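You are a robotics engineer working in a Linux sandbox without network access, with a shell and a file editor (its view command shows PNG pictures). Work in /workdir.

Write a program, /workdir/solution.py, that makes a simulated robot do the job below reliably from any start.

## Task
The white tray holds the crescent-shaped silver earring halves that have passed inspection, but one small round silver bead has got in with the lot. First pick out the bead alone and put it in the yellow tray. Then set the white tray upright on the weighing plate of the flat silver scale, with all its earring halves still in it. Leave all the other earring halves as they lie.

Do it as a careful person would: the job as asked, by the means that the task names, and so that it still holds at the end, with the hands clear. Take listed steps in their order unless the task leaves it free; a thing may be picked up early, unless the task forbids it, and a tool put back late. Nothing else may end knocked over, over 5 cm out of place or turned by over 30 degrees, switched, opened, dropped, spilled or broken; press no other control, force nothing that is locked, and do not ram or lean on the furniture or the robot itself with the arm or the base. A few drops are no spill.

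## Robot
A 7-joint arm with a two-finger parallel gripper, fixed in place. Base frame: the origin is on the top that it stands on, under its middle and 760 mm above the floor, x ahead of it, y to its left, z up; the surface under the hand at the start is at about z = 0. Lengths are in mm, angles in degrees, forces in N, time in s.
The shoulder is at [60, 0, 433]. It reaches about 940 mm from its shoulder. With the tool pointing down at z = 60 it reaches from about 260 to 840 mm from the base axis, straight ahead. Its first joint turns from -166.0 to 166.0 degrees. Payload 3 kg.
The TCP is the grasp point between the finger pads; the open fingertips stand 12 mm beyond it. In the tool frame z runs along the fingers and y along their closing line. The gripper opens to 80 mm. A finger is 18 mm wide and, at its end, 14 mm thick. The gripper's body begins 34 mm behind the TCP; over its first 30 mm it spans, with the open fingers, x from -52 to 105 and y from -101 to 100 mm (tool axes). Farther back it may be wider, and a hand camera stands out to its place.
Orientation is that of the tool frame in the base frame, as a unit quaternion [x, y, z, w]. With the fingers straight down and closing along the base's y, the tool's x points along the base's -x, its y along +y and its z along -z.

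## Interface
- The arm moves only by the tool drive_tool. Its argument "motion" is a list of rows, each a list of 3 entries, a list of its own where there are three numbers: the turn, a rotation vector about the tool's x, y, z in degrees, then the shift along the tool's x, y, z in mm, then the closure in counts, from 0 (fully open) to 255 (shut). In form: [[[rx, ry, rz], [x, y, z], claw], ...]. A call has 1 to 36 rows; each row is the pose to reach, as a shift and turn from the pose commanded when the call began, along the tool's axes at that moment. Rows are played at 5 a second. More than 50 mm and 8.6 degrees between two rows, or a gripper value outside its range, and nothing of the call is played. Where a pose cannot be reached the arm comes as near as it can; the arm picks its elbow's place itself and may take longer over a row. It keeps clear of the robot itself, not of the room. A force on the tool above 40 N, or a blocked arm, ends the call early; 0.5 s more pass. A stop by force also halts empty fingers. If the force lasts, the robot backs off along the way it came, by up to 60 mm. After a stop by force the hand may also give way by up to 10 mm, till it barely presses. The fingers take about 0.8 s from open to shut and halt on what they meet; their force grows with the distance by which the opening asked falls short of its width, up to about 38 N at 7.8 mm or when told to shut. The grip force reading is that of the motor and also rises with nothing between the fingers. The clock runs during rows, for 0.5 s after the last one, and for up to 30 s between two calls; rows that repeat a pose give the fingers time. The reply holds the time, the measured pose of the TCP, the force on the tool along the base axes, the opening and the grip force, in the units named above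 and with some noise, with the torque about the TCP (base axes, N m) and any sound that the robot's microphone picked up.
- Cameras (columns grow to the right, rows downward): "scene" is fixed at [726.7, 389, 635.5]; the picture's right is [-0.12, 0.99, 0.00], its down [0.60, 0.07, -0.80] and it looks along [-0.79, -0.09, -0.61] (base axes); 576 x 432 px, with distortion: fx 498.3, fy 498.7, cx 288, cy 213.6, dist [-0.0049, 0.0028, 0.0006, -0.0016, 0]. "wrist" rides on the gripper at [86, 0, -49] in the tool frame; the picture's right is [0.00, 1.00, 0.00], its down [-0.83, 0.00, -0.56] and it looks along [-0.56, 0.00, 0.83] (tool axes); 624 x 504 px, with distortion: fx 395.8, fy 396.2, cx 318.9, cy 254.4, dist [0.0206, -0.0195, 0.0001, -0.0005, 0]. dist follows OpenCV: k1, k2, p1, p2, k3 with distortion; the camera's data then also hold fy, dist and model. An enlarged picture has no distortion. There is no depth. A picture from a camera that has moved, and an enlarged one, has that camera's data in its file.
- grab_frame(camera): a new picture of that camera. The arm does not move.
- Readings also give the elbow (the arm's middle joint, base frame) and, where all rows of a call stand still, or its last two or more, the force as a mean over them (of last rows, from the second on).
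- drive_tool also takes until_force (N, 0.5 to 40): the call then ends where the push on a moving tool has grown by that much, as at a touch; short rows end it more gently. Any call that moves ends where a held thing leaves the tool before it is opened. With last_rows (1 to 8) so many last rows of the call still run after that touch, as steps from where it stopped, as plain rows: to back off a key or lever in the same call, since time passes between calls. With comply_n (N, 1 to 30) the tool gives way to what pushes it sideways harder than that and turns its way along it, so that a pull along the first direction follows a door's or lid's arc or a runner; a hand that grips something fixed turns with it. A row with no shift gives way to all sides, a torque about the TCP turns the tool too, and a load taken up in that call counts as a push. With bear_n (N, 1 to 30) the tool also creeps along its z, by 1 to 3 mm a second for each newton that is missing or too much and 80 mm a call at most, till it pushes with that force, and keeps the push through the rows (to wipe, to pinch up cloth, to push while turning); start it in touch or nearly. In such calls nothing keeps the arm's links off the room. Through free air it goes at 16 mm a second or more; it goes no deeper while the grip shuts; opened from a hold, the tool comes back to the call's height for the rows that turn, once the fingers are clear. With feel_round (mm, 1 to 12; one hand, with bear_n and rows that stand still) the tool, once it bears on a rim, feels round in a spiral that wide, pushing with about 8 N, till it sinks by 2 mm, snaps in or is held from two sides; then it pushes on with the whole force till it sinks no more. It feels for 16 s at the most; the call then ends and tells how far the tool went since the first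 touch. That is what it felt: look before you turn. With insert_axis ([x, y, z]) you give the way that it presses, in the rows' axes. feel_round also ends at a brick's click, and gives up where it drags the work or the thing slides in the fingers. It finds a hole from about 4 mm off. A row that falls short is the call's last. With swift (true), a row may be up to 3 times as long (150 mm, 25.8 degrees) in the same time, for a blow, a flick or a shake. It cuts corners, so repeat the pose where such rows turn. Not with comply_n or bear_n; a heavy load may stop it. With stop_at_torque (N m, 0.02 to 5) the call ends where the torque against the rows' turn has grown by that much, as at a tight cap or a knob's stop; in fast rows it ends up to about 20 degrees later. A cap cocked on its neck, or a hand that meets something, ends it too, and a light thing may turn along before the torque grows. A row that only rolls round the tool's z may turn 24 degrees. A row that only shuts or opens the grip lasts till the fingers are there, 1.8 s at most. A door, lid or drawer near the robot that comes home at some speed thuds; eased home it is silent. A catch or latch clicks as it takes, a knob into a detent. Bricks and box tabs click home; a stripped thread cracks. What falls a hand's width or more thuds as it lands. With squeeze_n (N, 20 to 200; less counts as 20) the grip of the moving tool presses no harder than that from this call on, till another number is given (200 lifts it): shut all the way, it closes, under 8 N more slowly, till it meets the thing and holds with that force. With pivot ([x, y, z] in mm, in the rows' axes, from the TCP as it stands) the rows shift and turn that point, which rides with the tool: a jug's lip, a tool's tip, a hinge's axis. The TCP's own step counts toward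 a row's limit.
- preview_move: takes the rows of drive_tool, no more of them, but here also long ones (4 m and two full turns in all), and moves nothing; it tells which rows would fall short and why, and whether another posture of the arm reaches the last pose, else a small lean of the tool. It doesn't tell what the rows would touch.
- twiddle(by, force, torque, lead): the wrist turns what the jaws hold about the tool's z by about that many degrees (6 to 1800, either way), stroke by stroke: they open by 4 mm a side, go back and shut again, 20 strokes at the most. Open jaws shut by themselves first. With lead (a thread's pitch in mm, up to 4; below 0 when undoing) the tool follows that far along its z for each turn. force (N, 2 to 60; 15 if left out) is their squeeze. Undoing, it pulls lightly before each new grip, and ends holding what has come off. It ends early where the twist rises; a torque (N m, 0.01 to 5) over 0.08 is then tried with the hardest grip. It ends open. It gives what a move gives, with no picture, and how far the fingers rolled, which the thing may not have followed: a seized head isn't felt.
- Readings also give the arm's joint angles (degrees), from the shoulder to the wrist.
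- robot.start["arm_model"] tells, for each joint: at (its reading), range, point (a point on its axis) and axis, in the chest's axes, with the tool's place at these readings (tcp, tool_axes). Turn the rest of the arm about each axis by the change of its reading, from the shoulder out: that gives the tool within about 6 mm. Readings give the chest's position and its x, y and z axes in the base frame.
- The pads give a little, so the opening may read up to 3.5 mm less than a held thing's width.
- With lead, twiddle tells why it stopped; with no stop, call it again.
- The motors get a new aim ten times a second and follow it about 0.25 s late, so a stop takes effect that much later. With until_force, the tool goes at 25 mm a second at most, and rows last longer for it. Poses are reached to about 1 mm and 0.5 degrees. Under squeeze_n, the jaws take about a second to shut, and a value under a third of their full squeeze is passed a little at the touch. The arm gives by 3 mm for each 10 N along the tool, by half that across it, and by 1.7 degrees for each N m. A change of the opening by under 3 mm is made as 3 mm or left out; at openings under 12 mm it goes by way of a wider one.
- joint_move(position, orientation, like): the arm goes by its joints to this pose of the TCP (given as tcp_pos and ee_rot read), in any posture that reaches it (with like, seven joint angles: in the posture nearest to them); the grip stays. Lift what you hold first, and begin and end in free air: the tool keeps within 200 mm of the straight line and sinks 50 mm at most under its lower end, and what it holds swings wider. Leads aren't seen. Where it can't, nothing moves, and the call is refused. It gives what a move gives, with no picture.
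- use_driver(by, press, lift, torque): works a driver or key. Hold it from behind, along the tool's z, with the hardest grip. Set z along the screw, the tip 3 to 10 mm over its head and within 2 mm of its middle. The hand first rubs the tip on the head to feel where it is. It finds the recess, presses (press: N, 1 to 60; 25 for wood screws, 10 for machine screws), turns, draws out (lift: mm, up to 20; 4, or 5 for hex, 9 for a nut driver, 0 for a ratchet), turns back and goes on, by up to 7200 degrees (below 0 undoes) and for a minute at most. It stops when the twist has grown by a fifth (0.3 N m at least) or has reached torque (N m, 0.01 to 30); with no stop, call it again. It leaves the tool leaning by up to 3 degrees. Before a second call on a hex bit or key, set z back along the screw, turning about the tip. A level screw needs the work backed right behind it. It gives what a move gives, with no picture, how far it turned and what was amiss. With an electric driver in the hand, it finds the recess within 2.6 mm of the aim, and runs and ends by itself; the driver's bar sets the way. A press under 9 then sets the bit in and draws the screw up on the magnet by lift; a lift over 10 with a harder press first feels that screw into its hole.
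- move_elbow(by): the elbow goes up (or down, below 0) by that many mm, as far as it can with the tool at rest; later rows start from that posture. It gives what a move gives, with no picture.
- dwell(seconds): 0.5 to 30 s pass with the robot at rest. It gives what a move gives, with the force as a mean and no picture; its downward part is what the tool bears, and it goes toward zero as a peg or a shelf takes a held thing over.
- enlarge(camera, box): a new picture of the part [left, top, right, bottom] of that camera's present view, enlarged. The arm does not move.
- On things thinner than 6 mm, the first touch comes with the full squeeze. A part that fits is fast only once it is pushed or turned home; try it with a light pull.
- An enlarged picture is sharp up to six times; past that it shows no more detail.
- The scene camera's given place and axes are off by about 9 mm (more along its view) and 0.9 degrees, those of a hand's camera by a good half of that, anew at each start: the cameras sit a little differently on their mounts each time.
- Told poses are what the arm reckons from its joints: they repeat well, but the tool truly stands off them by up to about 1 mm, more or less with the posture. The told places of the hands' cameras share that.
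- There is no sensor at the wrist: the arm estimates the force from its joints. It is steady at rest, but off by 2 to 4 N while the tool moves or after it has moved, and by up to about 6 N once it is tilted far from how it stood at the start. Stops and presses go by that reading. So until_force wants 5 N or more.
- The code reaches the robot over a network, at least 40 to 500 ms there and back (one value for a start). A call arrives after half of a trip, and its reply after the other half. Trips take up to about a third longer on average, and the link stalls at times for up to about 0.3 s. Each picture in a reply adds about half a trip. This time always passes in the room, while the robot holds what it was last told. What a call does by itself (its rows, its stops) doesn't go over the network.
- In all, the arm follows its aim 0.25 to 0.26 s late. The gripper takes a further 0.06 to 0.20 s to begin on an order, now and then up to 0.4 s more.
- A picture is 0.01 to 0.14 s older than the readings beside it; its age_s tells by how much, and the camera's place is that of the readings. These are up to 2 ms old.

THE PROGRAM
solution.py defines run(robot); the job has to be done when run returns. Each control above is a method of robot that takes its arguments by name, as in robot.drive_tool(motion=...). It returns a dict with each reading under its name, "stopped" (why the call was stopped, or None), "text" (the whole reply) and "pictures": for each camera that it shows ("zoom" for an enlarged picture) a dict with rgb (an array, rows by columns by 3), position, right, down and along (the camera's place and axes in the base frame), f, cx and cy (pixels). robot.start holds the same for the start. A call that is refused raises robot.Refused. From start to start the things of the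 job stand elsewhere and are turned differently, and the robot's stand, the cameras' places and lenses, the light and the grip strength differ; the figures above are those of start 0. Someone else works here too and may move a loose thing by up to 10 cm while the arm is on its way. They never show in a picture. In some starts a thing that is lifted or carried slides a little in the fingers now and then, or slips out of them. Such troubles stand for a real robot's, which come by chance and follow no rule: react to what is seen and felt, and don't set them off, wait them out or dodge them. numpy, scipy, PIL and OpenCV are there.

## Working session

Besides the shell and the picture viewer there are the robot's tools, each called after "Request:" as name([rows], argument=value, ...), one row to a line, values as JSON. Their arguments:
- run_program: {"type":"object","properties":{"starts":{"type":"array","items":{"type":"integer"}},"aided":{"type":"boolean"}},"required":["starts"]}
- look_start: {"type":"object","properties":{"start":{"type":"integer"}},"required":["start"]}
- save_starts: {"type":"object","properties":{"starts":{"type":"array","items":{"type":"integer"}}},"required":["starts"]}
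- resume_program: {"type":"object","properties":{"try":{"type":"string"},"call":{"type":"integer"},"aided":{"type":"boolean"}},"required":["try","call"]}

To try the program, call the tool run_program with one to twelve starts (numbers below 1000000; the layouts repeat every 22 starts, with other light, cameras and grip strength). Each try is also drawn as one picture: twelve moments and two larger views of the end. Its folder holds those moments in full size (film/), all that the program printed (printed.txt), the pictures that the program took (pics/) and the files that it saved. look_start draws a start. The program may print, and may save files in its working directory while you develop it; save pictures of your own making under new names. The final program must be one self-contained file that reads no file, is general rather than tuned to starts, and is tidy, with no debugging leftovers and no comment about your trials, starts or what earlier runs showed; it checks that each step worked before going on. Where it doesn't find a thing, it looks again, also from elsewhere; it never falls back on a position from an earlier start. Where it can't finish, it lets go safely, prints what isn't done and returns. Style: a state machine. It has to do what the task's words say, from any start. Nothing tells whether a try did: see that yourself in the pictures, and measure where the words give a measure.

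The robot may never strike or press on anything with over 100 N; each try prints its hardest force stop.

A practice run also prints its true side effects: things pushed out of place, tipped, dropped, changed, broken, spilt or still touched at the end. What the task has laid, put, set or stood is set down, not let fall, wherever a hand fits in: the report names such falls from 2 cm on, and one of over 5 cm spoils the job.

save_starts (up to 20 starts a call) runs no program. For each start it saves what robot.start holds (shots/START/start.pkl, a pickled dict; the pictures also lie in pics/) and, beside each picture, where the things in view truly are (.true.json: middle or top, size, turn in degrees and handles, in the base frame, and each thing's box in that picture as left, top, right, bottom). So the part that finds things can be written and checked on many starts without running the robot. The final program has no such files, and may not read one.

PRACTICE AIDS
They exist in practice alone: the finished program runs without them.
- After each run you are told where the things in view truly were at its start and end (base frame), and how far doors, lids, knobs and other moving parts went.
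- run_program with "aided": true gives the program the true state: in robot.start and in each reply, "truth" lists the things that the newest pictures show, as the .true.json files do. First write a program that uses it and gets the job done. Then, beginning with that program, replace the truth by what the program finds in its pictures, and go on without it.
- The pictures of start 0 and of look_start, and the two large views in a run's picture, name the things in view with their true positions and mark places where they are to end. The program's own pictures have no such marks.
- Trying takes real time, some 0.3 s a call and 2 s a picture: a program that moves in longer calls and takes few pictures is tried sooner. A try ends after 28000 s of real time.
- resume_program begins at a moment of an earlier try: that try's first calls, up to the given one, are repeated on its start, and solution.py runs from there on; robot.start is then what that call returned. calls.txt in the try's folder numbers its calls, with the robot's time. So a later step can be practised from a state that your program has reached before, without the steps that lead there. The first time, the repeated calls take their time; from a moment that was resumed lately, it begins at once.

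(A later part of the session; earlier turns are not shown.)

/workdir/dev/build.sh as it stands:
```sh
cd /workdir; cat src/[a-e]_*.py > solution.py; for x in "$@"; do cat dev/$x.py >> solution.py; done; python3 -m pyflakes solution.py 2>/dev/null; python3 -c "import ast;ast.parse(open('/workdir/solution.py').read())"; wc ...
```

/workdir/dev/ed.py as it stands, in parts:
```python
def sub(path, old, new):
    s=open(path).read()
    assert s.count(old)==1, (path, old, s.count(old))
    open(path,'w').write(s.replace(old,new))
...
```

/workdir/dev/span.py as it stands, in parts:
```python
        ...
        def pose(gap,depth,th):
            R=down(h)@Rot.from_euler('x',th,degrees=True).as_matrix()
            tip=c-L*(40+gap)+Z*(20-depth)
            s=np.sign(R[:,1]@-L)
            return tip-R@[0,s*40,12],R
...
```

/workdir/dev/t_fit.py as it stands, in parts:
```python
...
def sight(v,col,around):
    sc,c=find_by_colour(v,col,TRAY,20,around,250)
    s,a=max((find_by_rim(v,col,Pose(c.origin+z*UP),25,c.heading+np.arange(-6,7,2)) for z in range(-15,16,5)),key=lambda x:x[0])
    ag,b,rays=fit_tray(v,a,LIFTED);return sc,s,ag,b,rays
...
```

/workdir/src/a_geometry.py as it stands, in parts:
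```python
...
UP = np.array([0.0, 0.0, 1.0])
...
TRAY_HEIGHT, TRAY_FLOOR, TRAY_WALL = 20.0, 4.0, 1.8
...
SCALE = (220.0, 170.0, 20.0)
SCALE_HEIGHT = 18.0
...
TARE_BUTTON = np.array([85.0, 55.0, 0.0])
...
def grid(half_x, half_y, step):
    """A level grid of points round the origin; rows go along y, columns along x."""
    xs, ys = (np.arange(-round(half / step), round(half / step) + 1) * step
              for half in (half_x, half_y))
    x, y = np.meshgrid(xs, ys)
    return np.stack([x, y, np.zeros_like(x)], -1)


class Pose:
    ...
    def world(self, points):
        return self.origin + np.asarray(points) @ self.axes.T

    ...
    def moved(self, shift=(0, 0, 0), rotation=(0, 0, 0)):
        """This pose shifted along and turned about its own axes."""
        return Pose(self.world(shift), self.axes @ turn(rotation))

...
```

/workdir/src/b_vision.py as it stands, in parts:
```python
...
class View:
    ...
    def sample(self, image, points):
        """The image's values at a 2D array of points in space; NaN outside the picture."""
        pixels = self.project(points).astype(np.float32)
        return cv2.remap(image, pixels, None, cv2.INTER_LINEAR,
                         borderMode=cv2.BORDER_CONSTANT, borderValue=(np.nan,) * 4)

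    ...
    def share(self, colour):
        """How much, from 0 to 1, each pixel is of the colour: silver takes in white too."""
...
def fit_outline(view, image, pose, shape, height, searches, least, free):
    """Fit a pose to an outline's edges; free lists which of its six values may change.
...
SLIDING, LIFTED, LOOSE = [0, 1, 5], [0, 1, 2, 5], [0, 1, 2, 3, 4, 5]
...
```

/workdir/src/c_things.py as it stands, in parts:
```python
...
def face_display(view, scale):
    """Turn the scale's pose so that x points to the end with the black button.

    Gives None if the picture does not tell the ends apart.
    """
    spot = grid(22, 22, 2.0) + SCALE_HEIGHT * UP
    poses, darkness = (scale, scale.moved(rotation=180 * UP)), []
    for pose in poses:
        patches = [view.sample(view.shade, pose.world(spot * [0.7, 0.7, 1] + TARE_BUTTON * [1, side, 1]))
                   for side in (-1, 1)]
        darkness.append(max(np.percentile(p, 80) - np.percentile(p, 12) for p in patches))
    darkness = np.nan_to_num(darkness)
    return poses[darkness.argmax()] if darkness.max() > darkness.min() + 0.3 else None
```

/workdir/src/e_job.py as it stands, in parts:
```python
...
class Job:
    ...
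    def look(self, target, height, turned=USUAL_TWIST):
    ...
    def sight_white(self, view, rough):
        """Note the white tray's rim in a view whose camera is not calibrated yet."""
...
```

```bash
cd /workdir && cat src/e_job.py
```

```text
# ---------------------------------------------------------------- planning

def finger_room(hand, opening, obstacles):
    """How far the obstacles stay from the strip that the fingers come down on and sweep."""
    strip = (FINGER_WIDTH, opening + 2 * FINGER_THICKNESS, 0.0)
    return outside(strip, hand.local(obstacles * FLAT + hand.origin[2] * UP)).min(initial=np.inf)


def best_first(options):
    """The (hand, opening) pairs within the arm's reach, of (merit, hand, opening) triples."""
    for _, hand, opening in sorted(options, key=lambda option: -option[0]):
        hand = leaned(hand)
        if hand is not None and hand.world(HAND_BODY)[:, 2].min() > TRAY_HEIGHT + 6:
            yield hand, opening


def bead_grips(bead, obstacles):
    """The ways to take the bead, the roomiest and plainest first."""
    options = []
    for turned, opening, shift in product(range(-220, 11, 5), (20.0, 14.0), (0, -2, 2, -4, 4, -6, 6)):
        heading = azimuth(bead) + turned
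        hand = hand_at(bead * FLAT + unit(heading) * shift + (bead[2] + BEAD_GRIP) * UP, heading)
        room = finger_room(hand, opening, obstacles)
        if room > -0.5:
            merit = min(room, 4) - abs(turned - USUAL_TWIST) / 90 - abs(shift) / 3 + opening / 6
            options.append((merit, hand, opening))
    return best_first(options)


def wall_grips(tray, contents, obstacles):
    """The ways to pinch a long wall of the tray, the roomiest and best poised first."""
    load = tray.local(contents)[:, 1].mean() if len(contents) else 0.0
    options = []
    for side, shift, turned in product((1, -1), (0, -5, 5, -10, 10, -16, 16), (0, 180)):
        wall = tray.moved([shift, side * (TRAY[1] - TRAY_WALL) / 2, WALL_GRIP], turned * UP)
        hand = Pose(wall.origin, wall.axes @ FINGERS_DOWN)
        room = finger_room(hand, WALL_OPENING, contents)
        if hand.origin[2] < TRAY_HEIGHT + FINGERTIP:
            room = min(room, finger_room(hand, WALL_OPENING, obstacles) + 2)
        if room > 0:
            merit = (min(room, 2) - abs(shift) / 8 - abs(twist(hand) - MIDDLE_TWIST) / 180
                     + 0.5 * (side * load > 0))
            options.append((merit, hand, WALL_OPENING))
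    return best_first(options)


def pan_of(scale):
    return scale.moved([-PAN_SHIFT, 0, SCALE_HEIGHT])


def place_on_pan(scale, tray, hand):
    """The held tray's place on the pan's middle, square to it, with the least turn of the wrist."""
    pan = pan_of(scale)
    unturned = twist(hand) + azimuth(hand.origin) - azimuth(pan.origin)
    turns = wrap(pan.heading - tray.heading, 90) + np.array([0, -90, 90])
    beyond = np.maximum(0, abs(unturned + turns - MIDDLE_TWIST) - 120)
    return level(pan.origin, tray.heading + turns[beyond.argmin()])


def way_onto(scale, tray, hand, obstacles):
    """The held tray's places short of the scale's edge and on the scale, both at the mat's
    level, and whether nothing lies on that way."""
    start = level(tray.origin * FLAT, tray.heading)
    fingers = hand.world(outline((FINGER_WIDTH, 2 * FINGER_THICKNESS + TRAY_WALL, 0.0), 4)[0])
    swept = np.vstack([outline(TRAY, 4)[0], start.local(fingers)])
    limit = np.array([SCALE[0] / 2 - 25, SCALE[1] / 2 - 25, 0])
    ahead = scale.world(np.clip(scale.local(start.origin), -limit, limit)) - start.origin
    distance = np.linalg.norm(ahead)
    if distance < 1:
        return start, start, True
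    shifts = [ahead * run / distance for run in np.arange(0, distance + 16)]
    places = [Pose(start.origin + shift, start.axes) for shift in shifts]
    short = next(place for place in places
                 if outside(SCALE, scale.local(place.world(swept))).min() < 8)
    free = all(outside(TRAY, place.local(obstacles)).min() > 1
               and finger_room(hand, TRAY_WALL, obstacles - shift) > -1
               for place, shift in zip(places[::5], shifts[::5]))
    return short, places[-1], free


# ---------------------------------------------------------------- the job

class State(Enum):
    SURVEY = auto()
    CALIBRATE = auto()
    FIND_YELLOW = auto()
    FIND_BEAD = auto()
    PICK_BEAD = auto()
    PLACE_BEAD = auto()
    CHECK_BEAD = auto()
    FIND_SCALE = auto()
    GRIP_TRAY = auto()
    CARRY_TRAY = auto()
    CHECK_TRAY = auto()
    DONE = auto()


@dataclass
class Thing:
    name: str
    colour: str
    shape: tuple
    height: float
    pose: Pose = None

    def find_in(self, view, around, reach):
        """The thing's rough pose by its colour and size, or None."""
        score, pose = find_by_colour(view, self.colour, self.shape, self.height, around, reach)
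        return pose if score > 0.62 else None


class Job:
    """The state machine: each state is the method of its name and returns the next state."""

    def __init__(self, robot):
        self.robot, self.arm = robot, Arm(robot)
        self.white = Thing("white tray", "silver", TRAY, TRAY_HEIGHT)
        self.yellow = Thing("yellow tray", "yellow", TRAY, TRAY_HEIGHT)
        self.scale = Thing("scale", "silver", SCALE, SCALE_HEIGHT)
        self.mount, self.sightings = np.zeros(6), []
        self.bead, self.bead_drop, self.halves = None, BEAD_GRIP + BEAD_RADIUS, 0
        self.load = self.marks = None
        self.obstacles, self.blocked, self.unfolded = None, [], False
        self.to_do = {State.CHECK_BEAD: "the bead is not in the yellow tray",
                      State.CHECK_TRAY: "the white tray is not on the scale"}

    def run(self):
        state, visits = State.SURVEY, Counter()
        try:
            while state is not State.DONE:
                visits[state] += 1
                if visits[state] > MOST_VISITS:
                    raise Failure(f"the step {state.name} keeps going wrong")
                state = getattr(self, state.name.lower())()
        except (Failure, self.robot.Refused) as reason:
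            print(f"Stopped: {reason}.")
            self.let_go()
        print("Not done: " + "; ".join(self.to_do.values()) + "." if self.to_do else "Done.")

    def let_go(self):
        """Set down whatever is held and take the hand clear."""
        with suppress(self.robot.Refused):
            if self.arm.opening == 0:
                here = self.arm.pose
                self.arm.feel_down(Pose(here.origin * FLAT + (FINGERTIP + 1) * UP, here.axes))
                self.arm.grip(WALL_OPENING + 2)
            self.arm.rise(SAFE_HEIGHT + 40)

    # Looking.

    def picture(self):
        return View(self.robot.grab_frame(camera="wrist")["pictures"]["wrist"], self.mount)

    def close_up(self, view, tray):
        """An enlarged picture of the part of the view that holds the tray."""
        corners = np.array(list(product((-75, 75), (-60, 60), (0, TRAY_HEIGHT))))
        pixels, size = view.project(tray.world(corners)), np.array(view.shade.shape[::-1])
        half = size / 2 * min(1.0, max(np.ptp(pixels, axis=0) / size))
        middle = np.clip((pixels.min(0) + pixels.max(0)) / 2, half, size - half)
        box = [int(edge) for edge in (*(middle - half), *(middle + half))]
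        return View(self.robot.enlarge(camera="wrist", box=box)["pictures"]["zoom"], self.mount)

    def look(self, target, height, turned=USUAL_TWIST):
        goal = viewpoint(target, height, turned)
        if self.unfolded:
            self.arm.rise(SAFE_HEIGHT)
            if self.arm.opening:
                self.arm.opening = FULLY_OPEN
            self.arm.travel(goal)
        else:
            self.arm.unfold(goal)
            self.unfolded = True
        return self.picture()

    def wide_views(self, thing):
        """Views from high up, each with the place that it looks at: the thing's last place,
        where the fixed camera shows it, and then all round the robot."""
        if thing.pose is not None:
            yield self.look(thing.pose.origin * FLAT, WIDE_HEIGHT), thing.pose.origin
        scene = View(self.robot.grab_frame(camera="scene")["pictures"]["scene"])
        anchor = self.yellow.find_in(scene, SHOULDER, 800)
        seen = thing.find_in(scene, *((anchor.origin, 350) if anchor else (SHOULDER, 800)))
        places = [pose.origin * FLAT for pose in (seen, anchor, thing.pose) if pose is not None]
        first = azimuth(places[0] if places else self.arm.pose.origin)
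        round_about = sorted(range(-100, 101, 40), key=lambda angle: abs(angle - first))
        for place in places + [SHOULDER + 370 * unit(angle) for angle in round_about]:
            yield self.look(place, WIDE_HEIGHT + 20, -20.0), place

    def supports(self, thing, around):
        """The planes that a tray may stand on: the mat, the scale, or aslant on its edge."""
        planes = [Pose(around * FLAT)]
        if thing is self.white and self.scale.pose is not None:
            planes.append(Pose(around * FLAT + SCALE_HEIGHT * UP))
            spot = self.scale.pose.local(around) * FLAT
            axis = np.argmax(abs(spot[:2]) - np.array(SCALE[:2]) / 2)
            outward = np.eye(3)[axis] * np.sign(spot[axis])
            spot[axis] = outward[axis] * SCALE[axis] / 2
            planes += [self.scale.pose.moved(spot + SCALE_HEIGHT * UP, np.cross(UP, outward) * slope)
                       for slope in (10, 14, 18, 23)]
        return planes

    def locate(self, thing, height=CLOSE_HEIGHT, turned=USUAL_TWIST):
        """Measure a tray's pose from near by; gives the plain and the enlarged view of it."""
        def guesses():
            if thing.pose is not None:
                yield thing.pose
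            for view, around in self.wide_views(thing):
                guess, _ = spot_tray(view, thing.colour, self.supports(thing, around), 150,
                                     range(0, 180, 3))
                if guess is not None:
                    yield guess

        for guess in guesses():
            view = self.look(guess.origin, height, turned)
            zoom = self.close_up(view, guess)
            tray, _ = spot_tray(zoom, thing.colour, [guess], 20, range(-8, 9, 2))
            if tray is not None:
                thing.pose = settled(zoom, tray)
                return view, zoom
        raise Failure(f"the {thing.name} is nowhere to be seen")

    def locate_scale(self):
        for view, around in self.wide_views(self.scale):
            rough = self.scale.find_in(view, around, 350)
            if rough is None:
                continue
            if gap(rough.origin, around) > 60:
                view = self.look(rough.origin, WIDE_HEIGHT)
                rough = self.scale.find_in(view, rough.origin, 250) or rough
            agreed, pose, _ = fit_scale(view, rough)
            pose = face_display(view, pose)
            if agreed > 0.55 and pose is not None:
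                self.scale.pose = pose
                return
        raise Failure("the scale is nowhere to be seen")

    def things_on_mat(self, view, around, bead=None):
        """Points of the yellow tray's foot and of the outlines of whatever else lies on the mat."""
        known = [thing for thing in (self.white, self.yellow, self.scale) if thing.pose is not None]
        points = around * FLAT + grid(170, 170, 1.5)
        strange = (view.sample(view.share("mat"), points) < 0.3) & (view.contrast(points) > 0.25)
        strange &= ~hidden_by_fingers(view, self.arm.pose, points)
        for thing, height in product(known, np.linspace(0, TRAY_HEIGHT, 4)):
            sighted = view.at_height(points, thing.pose.origin[2] + height)
            strange &= outside(thing.shape, thing.pose.local(sighted)) > 5
        if bead is not None:
            strange &= np.linalg.norm(view.at_height(points, bead[2]) - bead, axis=-1) > 12
        return np.vstack([points[strange], self.yellow.pose.world(outline(TRAY, 2)[0])])

    def bead_in_yellow(self):
        for height, turned in VIEWS[:2]:
            _, zoom = self.locate(self.yellow, height, turned)
            if find_bead_in(zoom, self.yellow.pose) is not None:
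                return True
        return False

    def bead_in_white(self):
        """Look for the bead in the white tray from one side after another."""
        for height, turned in VIEWS:
            _, zoom = self.locate(self.white, height, turned)
            tray = self.white.pose
            self.bead = find_bead_in(zoom, tray)
            if self.bead is not None:
                contents = find_contents(zoom, tray, self.bead)
                self.halves = self.halves or len(contents)
                self.obstacles = np.vstack(contents + [tray.world(outline(TRAY_INSIDE, 2)[0])])
                return True
        return False

    def bead_on_mat(self):
        """Look for a dropped bead on the mat round the two trays."""
        middle = (self.white.pose.origin + self.yellow.pose.origin) * FLAT / 2
        walls = [self.white.pose.world(outline(TRAY, 2)[0])]
        for along, across in ((0, 0), (0, -90), (0, 90), (-110, 0)):
            place = level(middle, azimuth(middle)).moved([along, across, 0])
            view = self.look(place.origin, CLOSE_HEIGHT)
            self.bead = find_bead(view, place, 80, 80)
            if self.bead is not None:
                self.obstacles = np.vstack(walls + [self.things_on_mat(view, self.bead, self.bead)])
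                return True
        return False

    def sight_white(self, view, rough):
        """Note the white tray's rim in a view whose camera is not calibrated yet."""
        zoom = self.close_up(view, rough)
        planes = [rough.moved(height * UP) for height in range(-16, 17, 4)]
        tray, rays = spot_tray(zoom, self.white.colour, planes, 25, range(-8, 9, 2), LIFTED)
        if tray is not None:
            self.white.pose = level(tray.origin * FLAT, tray.heading)
            self.sightings.append((zoom, tray, rays))
        return tray is not None

    # Holding.

    def first_reachable(self, grips, lack):
        """The first grip that the arm can get to, but for those on which it was held up before."""
        for hand, opening in grips:
            tried = any(gap(hand.origin, other.origin) < 8
                        and abs(wrap(hand.heading - other.heading)) < 20 for other in self.blocked)
            if not tried and self.arm.can_reach(hand):
                return hand, opening
        raise Failure(lack)

    def holds_bead(self):
        return abs(self.arm.width - BEAD_WIDTH) < 2

    def holds_wall(self):
        return 0.8 < self.arm.width < 4.5

    def follow_slide(self):
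        """Measure how far the tray has slid down in the fingers; tells whether the grip will do."""
        view, hand = self.picture(), self.arm.pose
        sunk = max(np.arange(0, 13, 0.5),
                   key=lambda depth: np.sum(self.marks * rim_marks(view, hand, self.load, depth)))
        self.load = self.load.moved(-sunk * UP)
        return sunk < 7

    def carry(self, places):
        """Take the held tray through these places; tells whether it is still held."""
        poses = [self.arm.pose]
        for place in places:
            poses += between(poses[-1], place.absolute(self.load.inverse()), CARRY_STEP)
        return self.arm.follow(poses[1:]) and self.holds_wall()

    # States.

    def survey(self):
        self.sightings = []
        for view, around in self.wide_views(self.white):
            rough = self.white.find_in(view, around, 350)
            if rough is not None and self.sight_white(view, rough):
                self.yellow.pose = self.yellow.find_in(view, around, 400)
                return State.CALIBRATE
        raise Failure("the white tray is nowhere to be seen")

    def calibrate(self):
        """See the white tray with the hand turned two ways, to learn how the camera sits."""
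        for height, turned in VIEWS[1::-1]:
            if not self.sight_white(self.look(self.white.pose.origin, height, turned), self.white.pose):
                return State.SURVEY
        mount, tray, error = fit_mount(self.sightings)
        if error > 0.3 or np.linalg.norm(mount[:3]) > 25:
            return State.SURVEY
        self.mount, self.white.pose = mount, tray
        return State.FIND_YELLOW

    def find_yellow(self):
        self.locate(self.yellow)
        return State.FIND_BEAD

    def find_bead(self):
        if self.bead_in_white():
            return State.PICK_BEAD
        if self.bead_in_yellow():
            return State.CHECK_BEAD
        if self.bead_on_mat():
            return State.PICK_BEAD
        raise Failure("the bead is nowhere to be seen")

    def pick_bead(self):
        arm = self.arm
        hand, opening = self.first_reachable(bead_grips(self.bead, self.obstacles),
                                             "the fingers have no room round the bead")
        if arm.hover(hand, opening):
            bead = find_bead(self.picture(), Pose(self.bead - BEAD_RADIUS * UP), 6, 6)
            if bead is None or gap(bead, self.bead) > 3:
                return State.FIND_BEAD
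            if arm.feel_down(hand):
                arm.grip(0)
        if self.holds_bead():
            self.bead_drop = arm.pose.origin[2] - (self.bead[2] - BEAD_RADIUS)
            arm.rise(BEAD_CARRY_HEIGHT)
        else:
            self.blocked.append(hand)
        if self.holds_bead():
            return State.PLACE_BEAD
        arm.grip(opening)
        return State.FIND_BEAD

    def place_bead(self):
        arm, tray = self.arm, self.yellow.pose
        heading = azimuth(tray.origin) + twist(arm.pose)
        arrived = arm.travel(hand_at(tray.origin + BEAD_CARRY_HEIGHT * UP, heading))
        if not self.holds_bead():
            arm.grip(WALL_OPENING)
            return State.CHECK_BEAD
        low = hand_at(tray.origin + (TRAY_FLOOR + self.bead_drop) * UP, arm.pose.heading)
        if arrived and still_there(self.picture(), tray):
            if arm.feel_down(low) or arm.pose.origin[2] < low.origin[2] + 8:
                arm.grip(20.0)
                return State.CHECK_BEAD
        self.locate(self.yellow)
        return State.PLACE_BEAD

    def check_bead(self):
        if not self.bead_in_yellow():
            return State.FIND_BEAD
        del self.to_do[State.CHECK_BEAD]
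        return State.FIND_SCALE

    def find_scale(self):
        self.locate_scale()
        return State.GRIP_TRAY

    def grip_tray(self):
        arm = self.arm
        view, zoom = self.locate(self.white)
        if not scale_still_there(view, self.scale.pose):
            return State.FIND_SCALE
        tray = self.white.pose
        contents = np.vstack(find_contents(zoom, tray) + [np.empty((0, 3))])
        self.obstacles = self.things_on_mat(view, tray.origin)
        around = np.vstack([self.obstacles, self.scale.pose.world(outline(SCALE, 2)[0])])
        hand, opening = self.first_reachable(wall_grips(tray, contents, around),
                                             "the fingers have no room at the white tray's walls")
        if arm.hover(hand, opening):
            if not still_there(self.picture(), tray):
                return State.GRIP_TRAY
            if arm.feel_down(hand):
                arm.grip(0)
        if not self.holds_wall():
            self.blocked.append(hand)
            arm.grip(opening)
            return State.GRIP_TRAY
        self.load = arm.pose.relative(tray)
        self.marks = rim_marks(self.picture(), arm.pose, self.load)
        return State.CARRY_TRAY

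    def carry_tray(self):
        """Carry the tray close above the mat and the scale, so that it never has far to fall."""
        arm, tray, scale = self.arm, self.white.pose, self.scale.pose
        goal = place_on_pan(scale, tray, arm.pose)
        short, onto, free = way_onto(scale, tray, arm.pose, self.obstacles)
        high = SCALE_HEIGHT + CLEARANCE if free else TRAY_HEIGHT + 10
        if free and tray.origin[2] < 1:
            first = [tray.raised(SKIM)] * 2 + [short.raised(SKIM)] * 2
        else:
            first = [tray.raised(SKIM), level(tray.origin * FLAT + high * UP, tray.heading)]
        if self.carry(first + [short.raised(high)]) and self.follow_slide():
            self.carry([short.raised(high)] * 2 + [onto.raised(high), goal.raised(CLEARANCE)])
        place = arm.pose.absolute(self.load)
        support = SCALE_HEIGHT if outside(SCALE, scale.local(place.origin)) < -15 else 0.0
        if self.holds_wall() and not support and gap(place.origin, short.origin) > 4:
            self.carry([short.raised(high)])
            place = arm.pose.absolute(self.load)
        if self.holds_wall():
            arm.feel_down(arm.pose.raised(support - 0.7 - place.origin[2]))
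        arm.grip(WALL_OPENING + 2)
        self.white.pose = level(place.origin * FLAT + support * UP, place.heading)
        return State.CHECK_TRAY

    def check_tray(self):
        _, zoom = self.locate(self.white)
        tray = self.white.pose
        halves = len(find_contents(zoom, tray))
        self.locate_scale()
        foot = pan_of(self.scale.pose).local(tray.world(outline(TRAY, 10)[0]))
        if outside(PAN, foot).max() > -3 or abs(foot[:, 2]).max() > 1:
            return State.GRIP_TRAY
        del self.to_do[State.CHECK_TRAY]
        if halves < self.halves:
            self.to_do[State.DONE] = f"only {halves} of {self.halves} earring halves show in the tray"
        return State.DONE


def run(robot):
    Job(robot).run()
```

```bash
cd /workdir && cat dev/ed.py && cat dev/lg.sh && cat dev/wrap.py && awk 'length > 100 {print FILENAME": "FNR": "length": "$0}' src/*.py; python3 -m pyflakes --version; for n in $(grep -ohE '^[A-Z_]+(, [A-Z_]+)* =' src/*.py | tr -d ',=' ); do c=$(cat src/*.py | grep -cw $n); [ $c -lt 2 ] && echo unused $n; done; for n in $(grep -ohP '(?<=def )\w+' src/*.py); do c=$(cat src/*.py | grep -cw $n); [ $c -lt 2 ] && echo "once $n"; done
```

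```text
def sub(path, old, new):
    s=open(path).read()
    assert s.count(old)==1, (path, old, s.count(old))
    open(path,'w').write(s.replace(old,new))
def span(path, start, end, new):
    s=open(path).read();a=s.index(start);b=s.index(end,a+1) if end else len(s)
    open(path,'w').write(s[:a]+new+s[b:])
A,B,C,D,E=[f'/workdir/src/{n}.py' for n in 'a_geometry b_vision c_things d_arm e_job'.split()]
sed -e "s/\.0\([],]\)/\1/g; s/the force on the tool changed.*/FORCE/; s/  */ /g; s/, /,/g" /workdir/runs/$1/dbg.txt | cut -c1-${2:-170}


# ---- development harness (never part of the final program)
import pickle as _pk, builtins as _b, functools as _ft, time as _t
_dbg=open('dbg.txt','w');_log=[];_truth={};_clock=[0.]
def _say(*a): _b.print(f'{_clock[0]:5.1f}',*a,file=_dbg,flush=True)
def _f(x):
    if isinstance(x,Pose): return f"P({x.origin[0]:.1f},{x.origin[1]:.1f},{x.origin[2]:.1f} h{x.heading:.1f} t{x.tilt:.1f})"
    if isinstance(x,View): return 'view'
    if isinstance(x,np.ndarray): return np.round(x,1).tolist() if x.size<8 else f'[{len(x)}]'
    if isinstance(x,(tuple,list)): return '('+' '.join(str(_f(y)) for y in x[:5])+(f' ..{len(x)}' if len(x)>5 else '')+')'
    if isinstance(x,(float,np.floating)): return f'{x:.2f}'
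    return x
def _trace(name,owner=None):
    fn=getattr(owner,name) if owner else globals()[name]
    @_ft.wraps(fn)
    def g(*a,**k):
        t=_t.process_time();r=fn(*a,**k);_say('  ',name,_f(r),f'[{_t.process_time()-t:.1f}s]' if _t.process_time()-t>1 else '');return r
    setattr(owner,name,g) if owner else globals().__setitem__(name,g)
for _n in 'find_by_colour spot_tray settled still_there scale_still_there fit_scale face_display fit_mount find_bead find_contents way_onto'.split(): _trace(_n)
for _n in 'feel_down can_reach'.split(): _trace(_n,Arm)
for _n in ['things_on_mat','follow_slide']+[s.name.lower() for s in State][:-1]: _trace(_n,Job)
class _Robot:
    def __init__(s,r): s._r=r;s.Refused=r.Refused;s.start=r.start;s.last=r.start;_log.append(('start',r.start,r.start,{}))
    def __getattr__(s,n):
        def call(**k):
            try: r=getattr(s._r,n)(**k)
            except s._r.Refused as e: _say(n,'REFUSED',e);raise
            if n=='preview_move' and 'fall short' in r['text']: _say('preview',r['text'][:400])
            if 'tcp_pos' in r:
                s.last=r;_clock[0]=r['time_s'];R=Rotation.from_quat(r['ee_rot']).as_matrix()
                _say(n[:5],len(k.get('motion',[])),r['tcp_pos'],round(bearing(R[:,0])),np.round(r['joint angles']).astype(int).tolist(),'Fz',r['contact_force'][2],'w',r['width'],r['stopped'] or '',[(a,r[a]) for a in r if 'out of reach' in a or 'meet' in a or 'sound' in a or 'heard' in a] or '')
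            if r.get('pictures'):
                for t in r.get('truth') or []:
                    if not(t['name']=='silver bead' and t['centre'][2]>100): _truth[t['name']]=t
                _log.append((f'{len(_log)}',r,s.last,dict(_truth)))
                W=_truth.get('good parts tray');B=_truth.get('silver bead')
                _say(' pic',len(_log)-1,*(['W',W['centre'],W['yaw'],W['tilt']] if W else []),*(['B',B['centre']] if B else []))
            return r
        return call
_fs=Job.follow_slide
def _fs2(s):
    r=_fs(s);_say('   hold',_f(s.load.inverse()),'tray',_f(s.arm.pose.absolute(s.load)));return r
Job.follow_slide=_fs2
_st=still_there
def still_there(v,t):
    a,f,_=fit_tray(v,t);_say('   agreed',round(a,2),round(gap(f.origin,t.origin),1));return _st(v,t)
def run(robot):
    try: Job(_Robot(robot)).run()
    finally: _pk.dump(_log,open('log.pkl','wb'))
src/b_vision.py: 42: 104:         return self.sample(cv2.morphologyEx(smooth, cv2.MORPH_GRADIENT, np.ones((7, 7))).max(2), points)
src/b_vision.py: 122: 101:     exact = offsets[peak + 5] + 0.125 * (after - before) / np.maximum(2 * top - before - after, 1e-6)
src/b_vision.py: 166: 101:     """Find a tray on or near one of the planes; gives its pose, or None, and the rays to its rim."""
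src/b_vision.py: 189: 101:     return fit_outline(view, -view.share("silver"), pose, SCALE, SCALE_HEIGHT, (14, 8), 0.2, SLIDING)
src/c_things.py: 5: 101:     crossing = points + (eye - points) * (TRAY_HEIGHT - points[..., 2:]) / (eye[2] - points[..., 2:])
src/c_things.py: 90: 105:         patches = [view.sample(view.shade, pose.world(spot * [0.7, 0.7, 1] + TARE_BUTTON * [1, side, 1]))
src/d_arm.py: 101: 102:         """Go to a pose above the things, in a fresh posture if the present one does not get there."""
src/e_job.py: 21: 102:     for turned, opening, shift in product(range(-220, 11, 5), (20.0, 14.0), (0, -2, 2, -4, 4, -6, 6)):
src/e_job.py: 199: 101:             planes += [self.scale.pose.moved(spot + SCALE_HEIGHT * UP, np.cross(UP, outward) * slope)
src/e_job.py: 340: 104:             if not self.sight_white(self.look(self.white.pose.origin, height, turned), self.white.pose):
src/e_job.py: 463: 102:             self.to_do[State.DONE] = f"only {halves} of {self.halves} earring halves show in the tray"
once survey
once calibrate
once find_yellow
once pick_bead
once place_bead
once check_bead
once find_scale
once grip_tray
once carry_tray
once check_tray
python3.13: No module named pyflakes
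```

```bash
cd /workdir && cp -r src src_v2 && python3 - <<'EOF'
exec(open('/workdir/dev/ed.py').read())
sub(B,'''        return self.sample(cv2.morphologyEx(smooth, cv2.MORPH_GRADIENT, np.ones((7, 7))).max(2), points)''',
'''        change = cv2.morphologyEx(smooth, cv2.MORPH_GRADIENT, np.ones((7, 7)))
        return self.sample(change.max(2), points)''')
sub(B,'''    exact = offsets[peak + 5] + 0.125 * (after - before) / np.maximum(2 * top - before - after, 1e-6)''',
'''    bend = np.maximum(2 * top - before - after, 1e-6)
    exact = offsets[peak + 5] + 0.125 * (after - before) / bend''')
sub(B,'''    """Find a tray on or near one of the planes; gives its pose, or None, and the rays to its rim."""''',
'''    """Find a tray on or near one of the planes; gives its pose or None, and rays to its rim."""''')
sub(B,'''    return fit_outline(view, -view.share("silver"), pose, SCALE, SCALE_HEIGHT, (14, 8), 0.2, SLIDING)''',
'''    not_silver = -view.share("silver")
    return fit_outline(view, not_silver, pose, SCALE, SCALE_HEIGHT, (14, 8), 0.2, SLIDING)''')
sub(C,'''    crossing = points + (eye - points) * (TRAY_HEIGHT - points[..., 2:]) / (eye[2] - points[..., 2:])''',
'''    sight = eye - points
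    crossing = points + sight * (TRAY_HEIGHT - points[..., 2:]) / sight[..., 2:]''')
sub(C,'''    spot = grid(22, 22, 2.0) + SCALE_HEIGHT * UP
''','''    spot = grid(15.4, 15.4, 1.4) + SCALE_HEIGHT * UP
''')
sub(C,'''pose.world(spot * [0.7, 0.7, 1] + TARE_BUTTON * [1, side, 1]))''','''pose.world(spot + TARE_BUTTON * [1, side, 1]))''')
sub(D,'''        """Go to a pose above the things, in a fresh posture if the present one does not get there."""''',
'''        """Go to a pose above the things, in a fresh posture if the present one falls short."""''')
sub(E,'''    options = []
    for turned, opening, shift in product(range(-220, 11, 5), (20.0, 14.0), (0, -2, 2, -4, 4, -6, 6)):''',
'''    options, shifts = [], (0, -2, 2, -4, 4, -6, 6)
    for turned, opening, shift in product(range(-220, 11, 5), (20.0, 14.0), shifts):''')
sub(E,'''            planes += [self.scale.pose.moved(spot + SCALE_HEIGHT * UP, np.cross(UP, outward) * slope)
                       for slope in (10, 14, 18, 23)]''',
'''            edge = self.scale.pose.moved(spot + SCALE_HEIGHT * UP)
            planes += [edge.moved(rotation=np.cross(UP, outward) * slope)
                       for slope in (10, 14, 18, 23)]''')
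sub(E,'''            if not self.sight_white(self.look(self.white.pose.origin, height, turned), self.white.pose):''',
'''            view = self.look(self.white.pose.origin, height, turned)
            if not self.sight_white(view, self.white.pose):''')
sub(E,'''f"only {halves} of {self.halves} earring halves show in the tray"''','''f"the tray shows only {halves} of {self.halves} halves"''')
sub(E,'''        except (Failure, self.robot.Refused) as reason:
''','''        except Exception as reason:  # Whatever stops the job, the hand has to let go.
''')
EOF
awk 'length > 100 {print FILENAME": "FNR": "length": "$0}' src/*.py; sh dev/build.sh wrap; ls runs | tail -5
```

```text
1152 solution.py
032_start4
032_start6
033_start1
033_start4
033_start88
```

Request:
run_program(starts=[1,31,11,155,12,26], aided=true)

```text
start 1: the program ran to its end; ended at 75 s after 57 calls; force stops 0; side effects: none; picture: runs/034_start1/film.png
truly, at the start (base frame, mm): silver bead middle [62.0, 318.0, 9.0], turned 90.0 degrees; bent parts tray middle [68.0, 484.0, 10.0], turned -85.0 degrees; good parts tray middle [65.0, 315.0, 10.0], turned 93.0 degrees; bench scale pan top [247.0, 384.0, 18.0], turned 92.0 degrees; recast drawer middle [105.0, 742.0, 178.0], slid to 0.0 (shut 0.0, open 105.0); samples drawer middle [105.0, 742.0, 126.0], slid to 0.0 (shut 0.0, open 105.0); bent drawer middle [200.0, 742.0, 178.0], slid to 0.0 (shut 0.0, open 105.0); silver bead middle [216.0, 709.0, 121.0], turned 90.0 degrees; parts shovel middle [179.0, 579.0, 7.0], turned 22.0 degrees; magnifying glass middle [-55.0, 520.0, 9.0], turned 105.0 degrees; set-aside earring half middle [39.0, 346.0, 5.0], turned -50.0 degrees; beads drawer middle [200.0, 742.0, 126.0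], slid to 0.0 (shut 0.0, open 105.0); gold drawer middle [105.0, 742.0, 74.0], slid to 0.0 (shut 0.0, open 105.0); small parts chest middle [200.0, 746.0, 108.0], turned 0.0 degrees; black drawer middle [200.0, 742.0, 74.0], slid to 0.0 (shut 0.0, open 105.0); rose drawer middle [295.0, 742.0, 178.0], slid to 0.0 (shut 0.0, open 105.0)
truly, at the end (base frame, mm): silver bead middle [68.0, 485.0, 9.0], turned 88.0 degrees; bent parts tray middle [68.0, 484.0, 10.0], turned -85.0 degrees; good parts tray middle [247.0, 387.0, 28.0], turned 2.0 degrees; bench scale pan top [247.0, 384.0, 18.0], turned 92.0 degrees; bench scale tare button middle [349.0, 443.0, 19.0], slid to -0.0 (shut 0.0, open 2.0); set-aside earring half middle [280.0, 414.0, 23.0], turned -145.0 degrees; steel weighing dish middle [325.0, 530.0, 15.0], turned 90.0 degrees; bench scale middle [265.0, 385.0, 9.0], turned 92.0 degrees; set-aside earring half middle [219.0, 416.0, 23.0], turned 149.0 degrees; set-aside earring half middle [207.0, 396.0, 23.0], turned 69.0 degrees; set-aside earring half middle [210.0, 372.0, 23.0], turned -1.0 degrees; tweezers leaf middle [302.0, 269.0, 4.0], turned to -0.0 degrees (shut 0.0, open 6.0); steel tweezers middle [293.0, 264.0, 4.0], turned 168.0 degrees; rings drawer middle [295.0, 742.0, 126.0], slid to 0.0 (shut 0.0, open 105.0); bent drawer middle [200.0, 742.0, 178.0], slid to 0.0 (shut 0.0, open 105.0); parts shovel middle [179.0, 579.0, 7.0], turned 22.0 degrees
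truly, parts that move: recast drawer slides from 0 (shut) to 105 (open) mm: 0 at the start, 0 to 0 on the way, 0 at the end; samples drawer slides from 0 (shut) to 105 (open) mm: 0 at the start, 0 to 0 on the way, 0 at the end; bent drawer slides from 0 (shut) to 105 (open) mm: 0 at the start, 0 to 0 on the way, 0 at the end; beads drawer slides from 0 (shut) to 105 (open) mm: 0 at the start, 0 to 0 on the way, 0 at the end; gold drawer slides from 0 (shut) to 105 (open) mm: 0 at the start, 0 to 0 on the way, 0 at the end; black drawer slides from 0 (shut) to 105 (open) mm: 0 at the start, 0 to 0 on the way, 0 at the end; rose drawer slides from 0 (shut) to 105 (open) mm: 0 at the start, 0 to 0 on the way, 0 at the end; tweezers leaf turns from 0 (shut) to 6 (open) degrees: -0 at the start, -0 to -0 on the way, -0 at the end
Done.

start 31: the program ran to its end; ended at 81 s after 57 calls; force stops 0; side effects: none; picture: runs/034_start31/film.png
truly, at the start (base frame, mm): silver bead middle [269.0, 181.0, 9.0], turned 45.0 degrees; bent parts tray middle [354.0, 269.0, 10.0], turned 43.0 degrees; good parts tray middle [269.0, 177.0, 10.0], turned 48.0 degrees; bench scale pan top [446.0, 97.0, 18.0], turned 47.0 degrees; bench scale tare button middle [560.0, 66.0, 19.0], slid to -0.0 (shut 0.0, open 2.0); tweezers leaf middle [404.0, -23.0, 4.0], turned to -0.0 degrees (shut 0.0, open 6.0); bench scale middle [460.0, 85.0, 9.0], turned 47.0 degrees; steel tweezers middle [394.0, -20.0, 4.0], turned 123.0 degrees; steel weighing dish middle [605.0, 145.0, 15.0], turned 45.0 degrees; parts shovel middle [536.0, 283.0, 7.0], turned -23.0 degrees; set-aside earring half middle [234.0, 154.0, 5.0], turned 115.0 degrees; rose drawer middle [734.0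, 316.0, 178.0], slid to 0.0 (shut 0.0, open 105.0)
truly, at the end (base frame, mm): silver bead middle [354.0, 267.0, 9.0], turned 45.0 degrees; bent parts tray middle [354.0, 269.0, 10.0], turned 43.0 degrees; good parts tray middle [448.0, 97.0, 28.0], turned 47.0 degrees; bench scale pan top [446.0, 97.0, 18.0], turned 47.0 degrees; bench scale tare button middle [560.0, 66.0, 19.0], slid to -0.0 (shut 0.0, open 2.0); steel weighing dish middle [605.0, 145.0, 15.0], turned 45.0 degrees; set-aside earring half middle [432.0, 61.0, 23.0], turned 44.0 degrees; bench scale middle [460.0, 85.0, 9.0], turned 47.0 degrees; set-aside earring half middle [452.0, 138.0, 23.0], turned -96.0 degrees; set-aside earring half middle [414.0, 75.0, 23.0], turned 114.0 degrees; set-aside earring half middle [408.0, 99.0, 23.0], turned -166.0 degrees; tweezers leaf middle [404.0, -23.0, 4.0], turned to -0.0 degrees (shut 0.0, open 6.0); steel tweezers middle [394.0, -20.0, 4.0], turned 123.0 degrees; rings drawer middle [734.0, 316.0, 126.0], slid to 0.0 (shut 0.0, open 105.0); parts shovel middle [536.0, 283.0, 7.0], turned -23.0 degrees; seconds drawer middle [734.0, 316.0, 74.0], slid to 0.0 (shut 0.0, open 105.0)
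truly, parts that move: bench scale tare button slides from 0 (shut) to 2 (open) mm: -0 at the start, -0 to -0 on the way, -0 at the end; tweezers leaf turns from 0 (shut) to 6 (open) degrees: -0 at the start, -0 to -0 on the way, -0 at the end; rose drawer slides from 0 (shut) to 105 (open) mm: 0 at the start, 0 to 0 on the way, 0 at the end; rings drawer slides from 0 (shut) to 105 (open) mm: 0 at the start, 0 to 0 on the way, 0 at the end; black drawer slides from 0 (shut) to 105 (open) mm: 0 at the start, 0 to 0 on the way, 0 at the end; plated drawer slides from 0 (shut) to 105 (open) mm: 0 at the start, 0 to 0 on the way, 0 at the end; seconds drawer slides from 0 (shut) to 105 (open) mm: 0 at the start, 0 to 0 on the way, 0 at the end; returns drawer slides from 0 (shut) to 105 (open) mm: 0 at the start, 0 to 0 on the way, 0 at the end
Done.

start 11: the program ran to its end; ended at 92 s after 56 calls; force stops 0; side effects: none; picture: runs/034_start11/film.png
truly, at the start (base frame, mm): silver bead middle [269.0, 181.0, 9.0], turned 45.0 degrees; bent parts tray middle [354.0, 269.0, 10.0], turned 43.0 degrees; good parts tray middle [269.0, 177.0, 10.0], turned 48.0 degrees; bench scale pan top [446.0, 97.0, 18.0], turned 47.0 degrees; broken parts tray middle [195.0, 251.0, 10.0], turned 41.0 degrees; magnifying glass middle [329.0, 407.0, 9.0], turned 60.0 degrees; set-aside earring half middle [272.0, 218.0, 5.0], turned -95.0 degrees; set-aside earring half middle [228.0, 177.0, 5.0], turned -165.0 degrees; set-aside earring half middle [234.0, 154.0, 5.0], turned 115.0 degrees; set-aside earring half middle [253.0, 140.0, 5.0], turned 45.0 degrees; recast drawer middle [599.0, 451.0, 178.0], slid to 0.0 (shut 0.0, open 105.0); samples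 drawer middle [599.0, 451.0, 126.0], slid to 0.0 (shut 0.0, open 105.0); lid middle [484.0, 548.0, 51.0], turned 49.0 degrees; parts shovel middle [536.0, 283.0, 7.0], turned -23.0 degrees; bent drawer middle [666.0, 383.0, 178.0], slid to 0.0 (shut 0.0, open 105.0); packing box middle [484.0, 548.0, 26.0], turned 49.0 degrees
truly, at the end (base frame, mm): silver bead middle [354.0, 268.0, 9.0], turned 45.0 degrees; bent parts tray middle [354.0, 269.0, 10.0], turned 43.0 degrees; good parts tray middle [447.0, 98.0, 28.0], turned 47.0 degrees; bench scale pan top [446.0, 97.0, 18.0], turned 47.0 degrees; bench scale tare button middle [560.0, 66.0, 19.0], slid to -0.0 (shut 0.0, open 2.0); steel weighing dish middle [605.0, 145.0, 15.0], turned 45.0 degrees; set-aside earring half middle [432.0, 61.0, 23.0], turned 44.0 degrees; bench scale middle [460.0, 85.0, 9.0], turned 47.0 degrees; set-aside earring half middle [452.0, 139.0, 23.0], turned -96.0 degrees; set-aside earring half middle [413.0, 76.0, 23.0], turned 114.0 degrees; set-aside earring half middle [407.0, 99.0, 23.0], turned -166.0 degrees; tweezers leaf middle [404.0, -23.0, 4.0], turned to -0.0 degrees (shut 0.0, open 6.0); steel tweezers middle [394.0, -20.0, 4.0], turned 123.0 degrees; parts shovel middle [536.0, 283.0, 7.0], turned -23.0 degrees; seconds drawer middle [734.0, 316.0, 74.0], slid to 0.0 (shut 0.0, open 105.0); beads drawer middle [666.0, 383.0, 126.0], slid to 0.0 (shut 0.0, open 105.0)
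truly, parts that move: recast drawer slides from 0 (shut) to 105 (open) mm: 0 at the start, 0 to 0 on the way, 0 at the end; samples drawer slides from 0 (shut) to 105 (open) mm: 0 at the start, 0 to 0 on the way, 0 at the end; bent drawer slides from 0 (shut) to 105 (open) mm: 0 at the start, 0 to 0 on the way, 0 at the end; rose drawer slides from 0 (shut) to 105 (open) mm: 0 at the start, 0 to 0 on the way, 0 at the end; rings drawer slides from 0 (shut) to 105 (open) mm: 0 at the start, 0 to 0 on the way, 0 at the end; seconds drawer slides from 0 (shut) to 105 (open) mm: 0 at the start, 0 to 0 on the way, 0 at the end; beads drawer slides from 0 (shut) to 105 (open) mm: 0 at the start, 0 to 0 on the way, 0 at the end; copper drawer slides from 0 (shut) to 105 (open) mm: 0 at the start, 0 to 0 on the way, 0 at the end
Done.

start 155: the program ran to its end; ended at 91 s after 59 calls; force stops 0; side effects: none; picture: runs/034_start155/film.png
truly, at the start (base frame, mm): silver bead middle [62.0, 318.0, 9.0], turned 90.0 degrees; bent parts tray middle [68.0, 484.0, 10.0], turned -85.0 degrees; good parts tray middle [65.0, 315.0, 10.0], turned 93.0 degrees; bench scale pan top [247.0, 384.0, 18.0], turned 92.0 degrees; recast drawer middle [105.0, 742.0, 178.0], slid to 0.0 (shut 0.0, open 105.0); bent drawer middle [200.0, 742.0, 178.0], slid to 0.0 (shut 0.0, open 105.0); samples drawer middle [105.0, 742.0, 126.0], slid to 0.0 (shut 0.0, open 105.0); beads drawer middle [200.0, 742.0, 126.0], slid to 0.0 (shut 0.0, open 105.0); parts shovel middle [179.0, 579.0, 7.0], turned 22.0 degrees; gold drawer middle [105.0, 742.0, 74.0], slid to 0.0 (shut 0.0, open 105.0); small parts chest middle [200.0, 746.0, 108.0], turned 0.0 degrees; rose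 drawer middle [295.0, 742.0, 178.0], slid to 0.0 (shut 0.0, open 105.0); magnifying glass middle [-55.0, 520.0, 9.0], turned 105.0 degrees; set-aside earring half middle [39.0, 346.0, 5.0], turned -50.0 degrees; black drawer middle [200.0, 742.0, 74.0], slid to 0.0 (shut 0.0, open 105.0); rings drawer middle [295.0, 742.0, 126.0], slid to 0.0 (shut 0.0, open 105.0)
truly, at the end (base frame, mm): silver bead middle [69.0, 484.0, 9.0], turned 83.0 degrees; bent parts tray middle [68.0, 484.0, 10.0], turned -85.0 degrees; good parts tray middle [248.0, 387.0, 28.0], turned 3.0 degrees; bench scale pan top [247.0, 384.0, 18.0], turned 92.0 degrees; bench scale tare button middle [349.0, 443.0, 19.0], slid to -0.0 (shut 0.0, open 2.0); set-aside earring half middle [279.0, 413.0, 23.0], turned -141.0 degrees; steel weighing dish middle [325.0, 530.0, 15.0], turned 90.0 degrees; bench scale middle [265.0, 385.0, 9.0], turned 92.0 degrees; set-aside earring half middle [220.0, 416.0, 23.0], turned 149.0 degrees; set-aside earring half middle [207.0, 395.0, 23.0], turned 69.0 degrees; set-aside earring half middle [210.0, 372.0, 23.0], turned -1.0 degrees; tweezers leaf middle [302.0, 269.0, 4.0], turned to -0.0 degrees (shut 0.0, open 6.0); steel tweezers middle [293.0, 264.0, 4.0], turned 168.0 degrees; parts shovel middle [179.0, 579.0, 7.0], turned 22.0 degrees; seconds drawer middle [295.0, 742.0, 74.0], slid to 0.0 (shut 0.0, open 105.0); beads drawer middle [200.0, 742.0, 126.0], slid to 0.0 (shut 0.0, open 105.0)
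truly, parts that move: recast drawer slides from 0 (shut) to 105 (open) mm: 0 at the start, 0 to 0 on the way, 0 at the end; bent drawer slides from 0 (shut) to 105 (open) mm: 0 at the start, 0 to 0 on the way, 0 at the end; samples drawer slides from 0 (shut) to 105 (open) mm: 0 at the start, 0 to 0 on the way, 0 at the end; beads drawer slides from 0 (shut) to 105 (open) mm: 0 at the start, 0 to 0 on the way, 0 at the end; gold drawer slides from 0 (shut) to 105 (open) mm: 0 at the start, 0 to 0 on the way, 0 at the end; rose drawer slides from 0 (shut) to 105 (open) mm: 0 at the start, 0 to 0 on the way, 0 at the end; black drawer slides from 0 (shut) to 105 (open) mm: 0 at the start, 0 to 0 on the way, 0 at the end; rings drawer slides from 0 (shut) to 105 (open) mm: 0 at the start, 0 to 0 on the way, 0 at the end
Done.

start 12: the program ran to its end; ended at 95 s after 53 calls; force stops 0; side effects: none; picture: runs/034_start12/film.png
truly, at the start (base frame, mm): silver bead middle [304.0, 216.0, 9.0], turned 45.0 degrees; bent parts tray middle [389.0, 304.0, 10.0], turned 43.0 degrees; good parts tray middle [304.0, 212.0, 10.0], turned 48.0 degrees; bench scale pan top [482.0, 132.0, 18.0], turned 47.0 degrees; broken parts tray middle [230.0, 286.0, 10.0], turned 41.0 degrees; magnifying glass middle [364.0, 442.0, 9.0], turned 60.0 degrees; set-aside earring half middle [308.0, 253.0, 5.0], turned -95.0 degrees; set-aside earring half middle [270.0, 189.0, 5.0], turned 115.0 degrees; set-aside earring half middle [289.0, 175.0, 5.0], turned 45.0 degrees
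truly, at the end (base frame, mm): silver bead middle [389.0, 304.0, 9.0], turned 45.0 degrees; bent parts tray middle [389.0, 304.0, 10.0], turned 43.0 degrees; good parts tray middle [482.0, 133.0, 28.0], turned 47.0 degrees; bench scale pan top [482.0, 132.0, 18.0], turned 47.0 degrees; bench scale tare button middle [595.0, 102.0, 19.0], slid to -0.0 (shut 0.0, open 2.0); steel weighing dish middle [640.0, 180.0, 15.0], turned 45.0 degrees; set-aside earring half middle [466.0, 96.0, 23.0], turned 44.0 degrees; bench scale middle [495.0, 120.0, 9.0], turned 47.0 degrees; set-aside earring half middle [486.0, 174.0, 23.0], turned -96.0 degrees; set-aside earring half middle [447.0, 110.0, 23.0], turned 114.0 degrees; set-aside earring half middle [442.0, 134.0, 23.0], turned -166.0 degrees; rose drawer middle [769.0, 351.0, 178.0], slid to 0.0 (shut 0.0, open 105.0); tweezers leaf middle [439.0, 12.0, 4.0], turned to -0.0 degrees (shut 0.0, open 6.0); steel tweezers middle [430.0, 15.0, 4.0], turned 123.0 degrees; rings drawer middle [769.0, 351.0, 126.0], slid to 0.0 (shut 0.0, open 105.0); bent drawer middle [702.0, 419.0, 178.0], slid to 0.0 (shut 0.0, open 105.0)
truly, parts that move: recast drawer slides from 0 (shut) to 105 (open) mm: 0 at the start, 0 to 0 on the way, 0 at the end; bent drawer slides from 0 (shut) to 105 (open) mm: 0 at the start, 0 to 0 on the way, 0 at the end; samples drawer slides from 0 (shut) to 105 (open) mm: 0 at the start, 0 to 0 on the way, 0 at the end; beads drawer slides from 0 (shut) to 105 (open) mm: 0 at the start, 0 to 0 on the way, 0 at the end; rose drawer slides from 0 (shut) to 105 (open) mm: 0 at the start, 0 to 0 on the way, 0 at the end; bench scale tare button slides from 0 (shut) to 2 (open) mm: -0 at the start, -0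 to -0 on the way, -0 at the end; tweezers leaf turns from 0 (shut) to 6 (open) degrees: -0 at the start, -0 to -0 on the way, -0 at the end; gold drawer slides from 0 (shut) to 105 (open) mm: 0 at the start, 0 to 0 on the way, 0 at the end
Done.

start 26: the program ran to its end; ended at 70 s after 54 calls; force stops 0; side effects: none; picture: runs/034_start26/film.png
truly, at the start (base frame, mm): silver bead middle [181.0, -198.0, 9.0], turned -45.0 degrees; bent parts tray middle [273.0, -314.0, 10.0], turned 143.0 degrees; good parts tray middle [177.0, -198.0, 10.0], turned -42.0 degrees; bench scale pan top [97.0, -376.0, 18.0], turned -43.0 degrees; magnifying glass middle [407.0, -258.0, 9.0], turned -30.0 degrees; lid middle [548.0, -413.0, 51.0], turned -41.0 degrees; samples drawer middle [451.0, -528.0, 126.0], slid to 0.0 (shut 0.0, open 105.0); broken parts tray middle [251.0, -124.0, 10.0], turned -49.0 degrees; packing box middle [548.0, -413.0, 26.0], turned -41.0 degrees; gold drawer middle [451.0, -528.0, 74.0], slid to 0.0 (shut 0.0, open 105.0); parts shovel middle [283.0, -466.0, 7.0], turned -113.0 degrees; plated drawer middle [451.0, -528.0, 22.0], slid to 0.0 (shut 0.0, open 105.0); small parts chest middle [386.0, -598.0, 108.0], turned -135.0 degrees; bench scale middle [85.0, -389.0, 9.0], turned -43.0 degrees
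truly, at the end (base frame, mm): silver bead middle [273.0, -315.0, 9.0], turned -46.0 degrees; bent parts tray middle [273.0, -314.0, 10.0], turned 143.0 degrees; good parts tray middle [97.0, -375.0, 28.0], turned -133.0 degrees; bench scale pan top [97.0, -376.0, 18.0], turned -43.0 degrees; bench scale tare button middle [67.0, -489.0, 19.0], slid to -0.0 (shut 0.0, open 2.0); set-aside earring half middle [94.0, -417.0, 23.0], turned 84.0 degrees; bench scale middle [85.0, -389.0, 9.0], turned -43.0 degrees; steel weighing dish middle [145.0, -534.0, 15.0], turned -45.0 degrees; set-aside earring half middle [138.0, -377.0, 23.0], turned 12.0 degrees; set-aside earring half middle [114.0, -340.0, 23.0], turned -137.0 degrees; set-aside earring half middle [133.0, -354.0, 23.0], turned -67.0 degrees; tweezers leaf middle [-23.0, -333.0, 4.0], turned to -0.0 degrees (shut 0.0, open 6.0); steel tweezers middle [-20.0, -323.0, 4.0], turned 33.0 degrees; rings drawer middle [317.0, -663.0, 126.0], slid to 0.0 (shut 0.0, open 105.0); parts shovel middle [283.0, -466.0, 7.0], turned -113.0 degrees; rejected broken earring half middle [-116.0, -258.0, 1.0], turned 155.0 degrees
truly, parts that move: samples drawer slides from 0 (shut) to 105 (open) mm: 0 at the start, 0 to 0 on the way, 0 at the end; gold drawer slides from 0 (shut) to 105 (open) mm: 0 at the start, 0 to 0 on the way, 0 at the end; plated drawer slides from 0 (shut) to 105 (open) mm: 0 at the start, 0 to 0 on the way, 0 at the end; bench scale tare button slides from 0 (shut) to 2 (open) mm: -0 at the start, -0 to -0 on the way, -0 at the end; tweezers leaf turns from 0 (shut) to 6 (open) degrees: -0 at the start, -0 to -0 on the way, -0 at the end; seconds drawer slides from 0 (shut) to 105 (open) mm: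 0 at the start, 0 to 0 on the way, 0 at the end; copper drawer slides from 0 (shut) to 105 (open) mm: 0 at the start, 0 to 0 on the way, 0 at the end; black drawer slides from 0 (shut) to 105 (open) mm: 0 at the start, 0 to 0 on the way, 0 at the end
Done.
```

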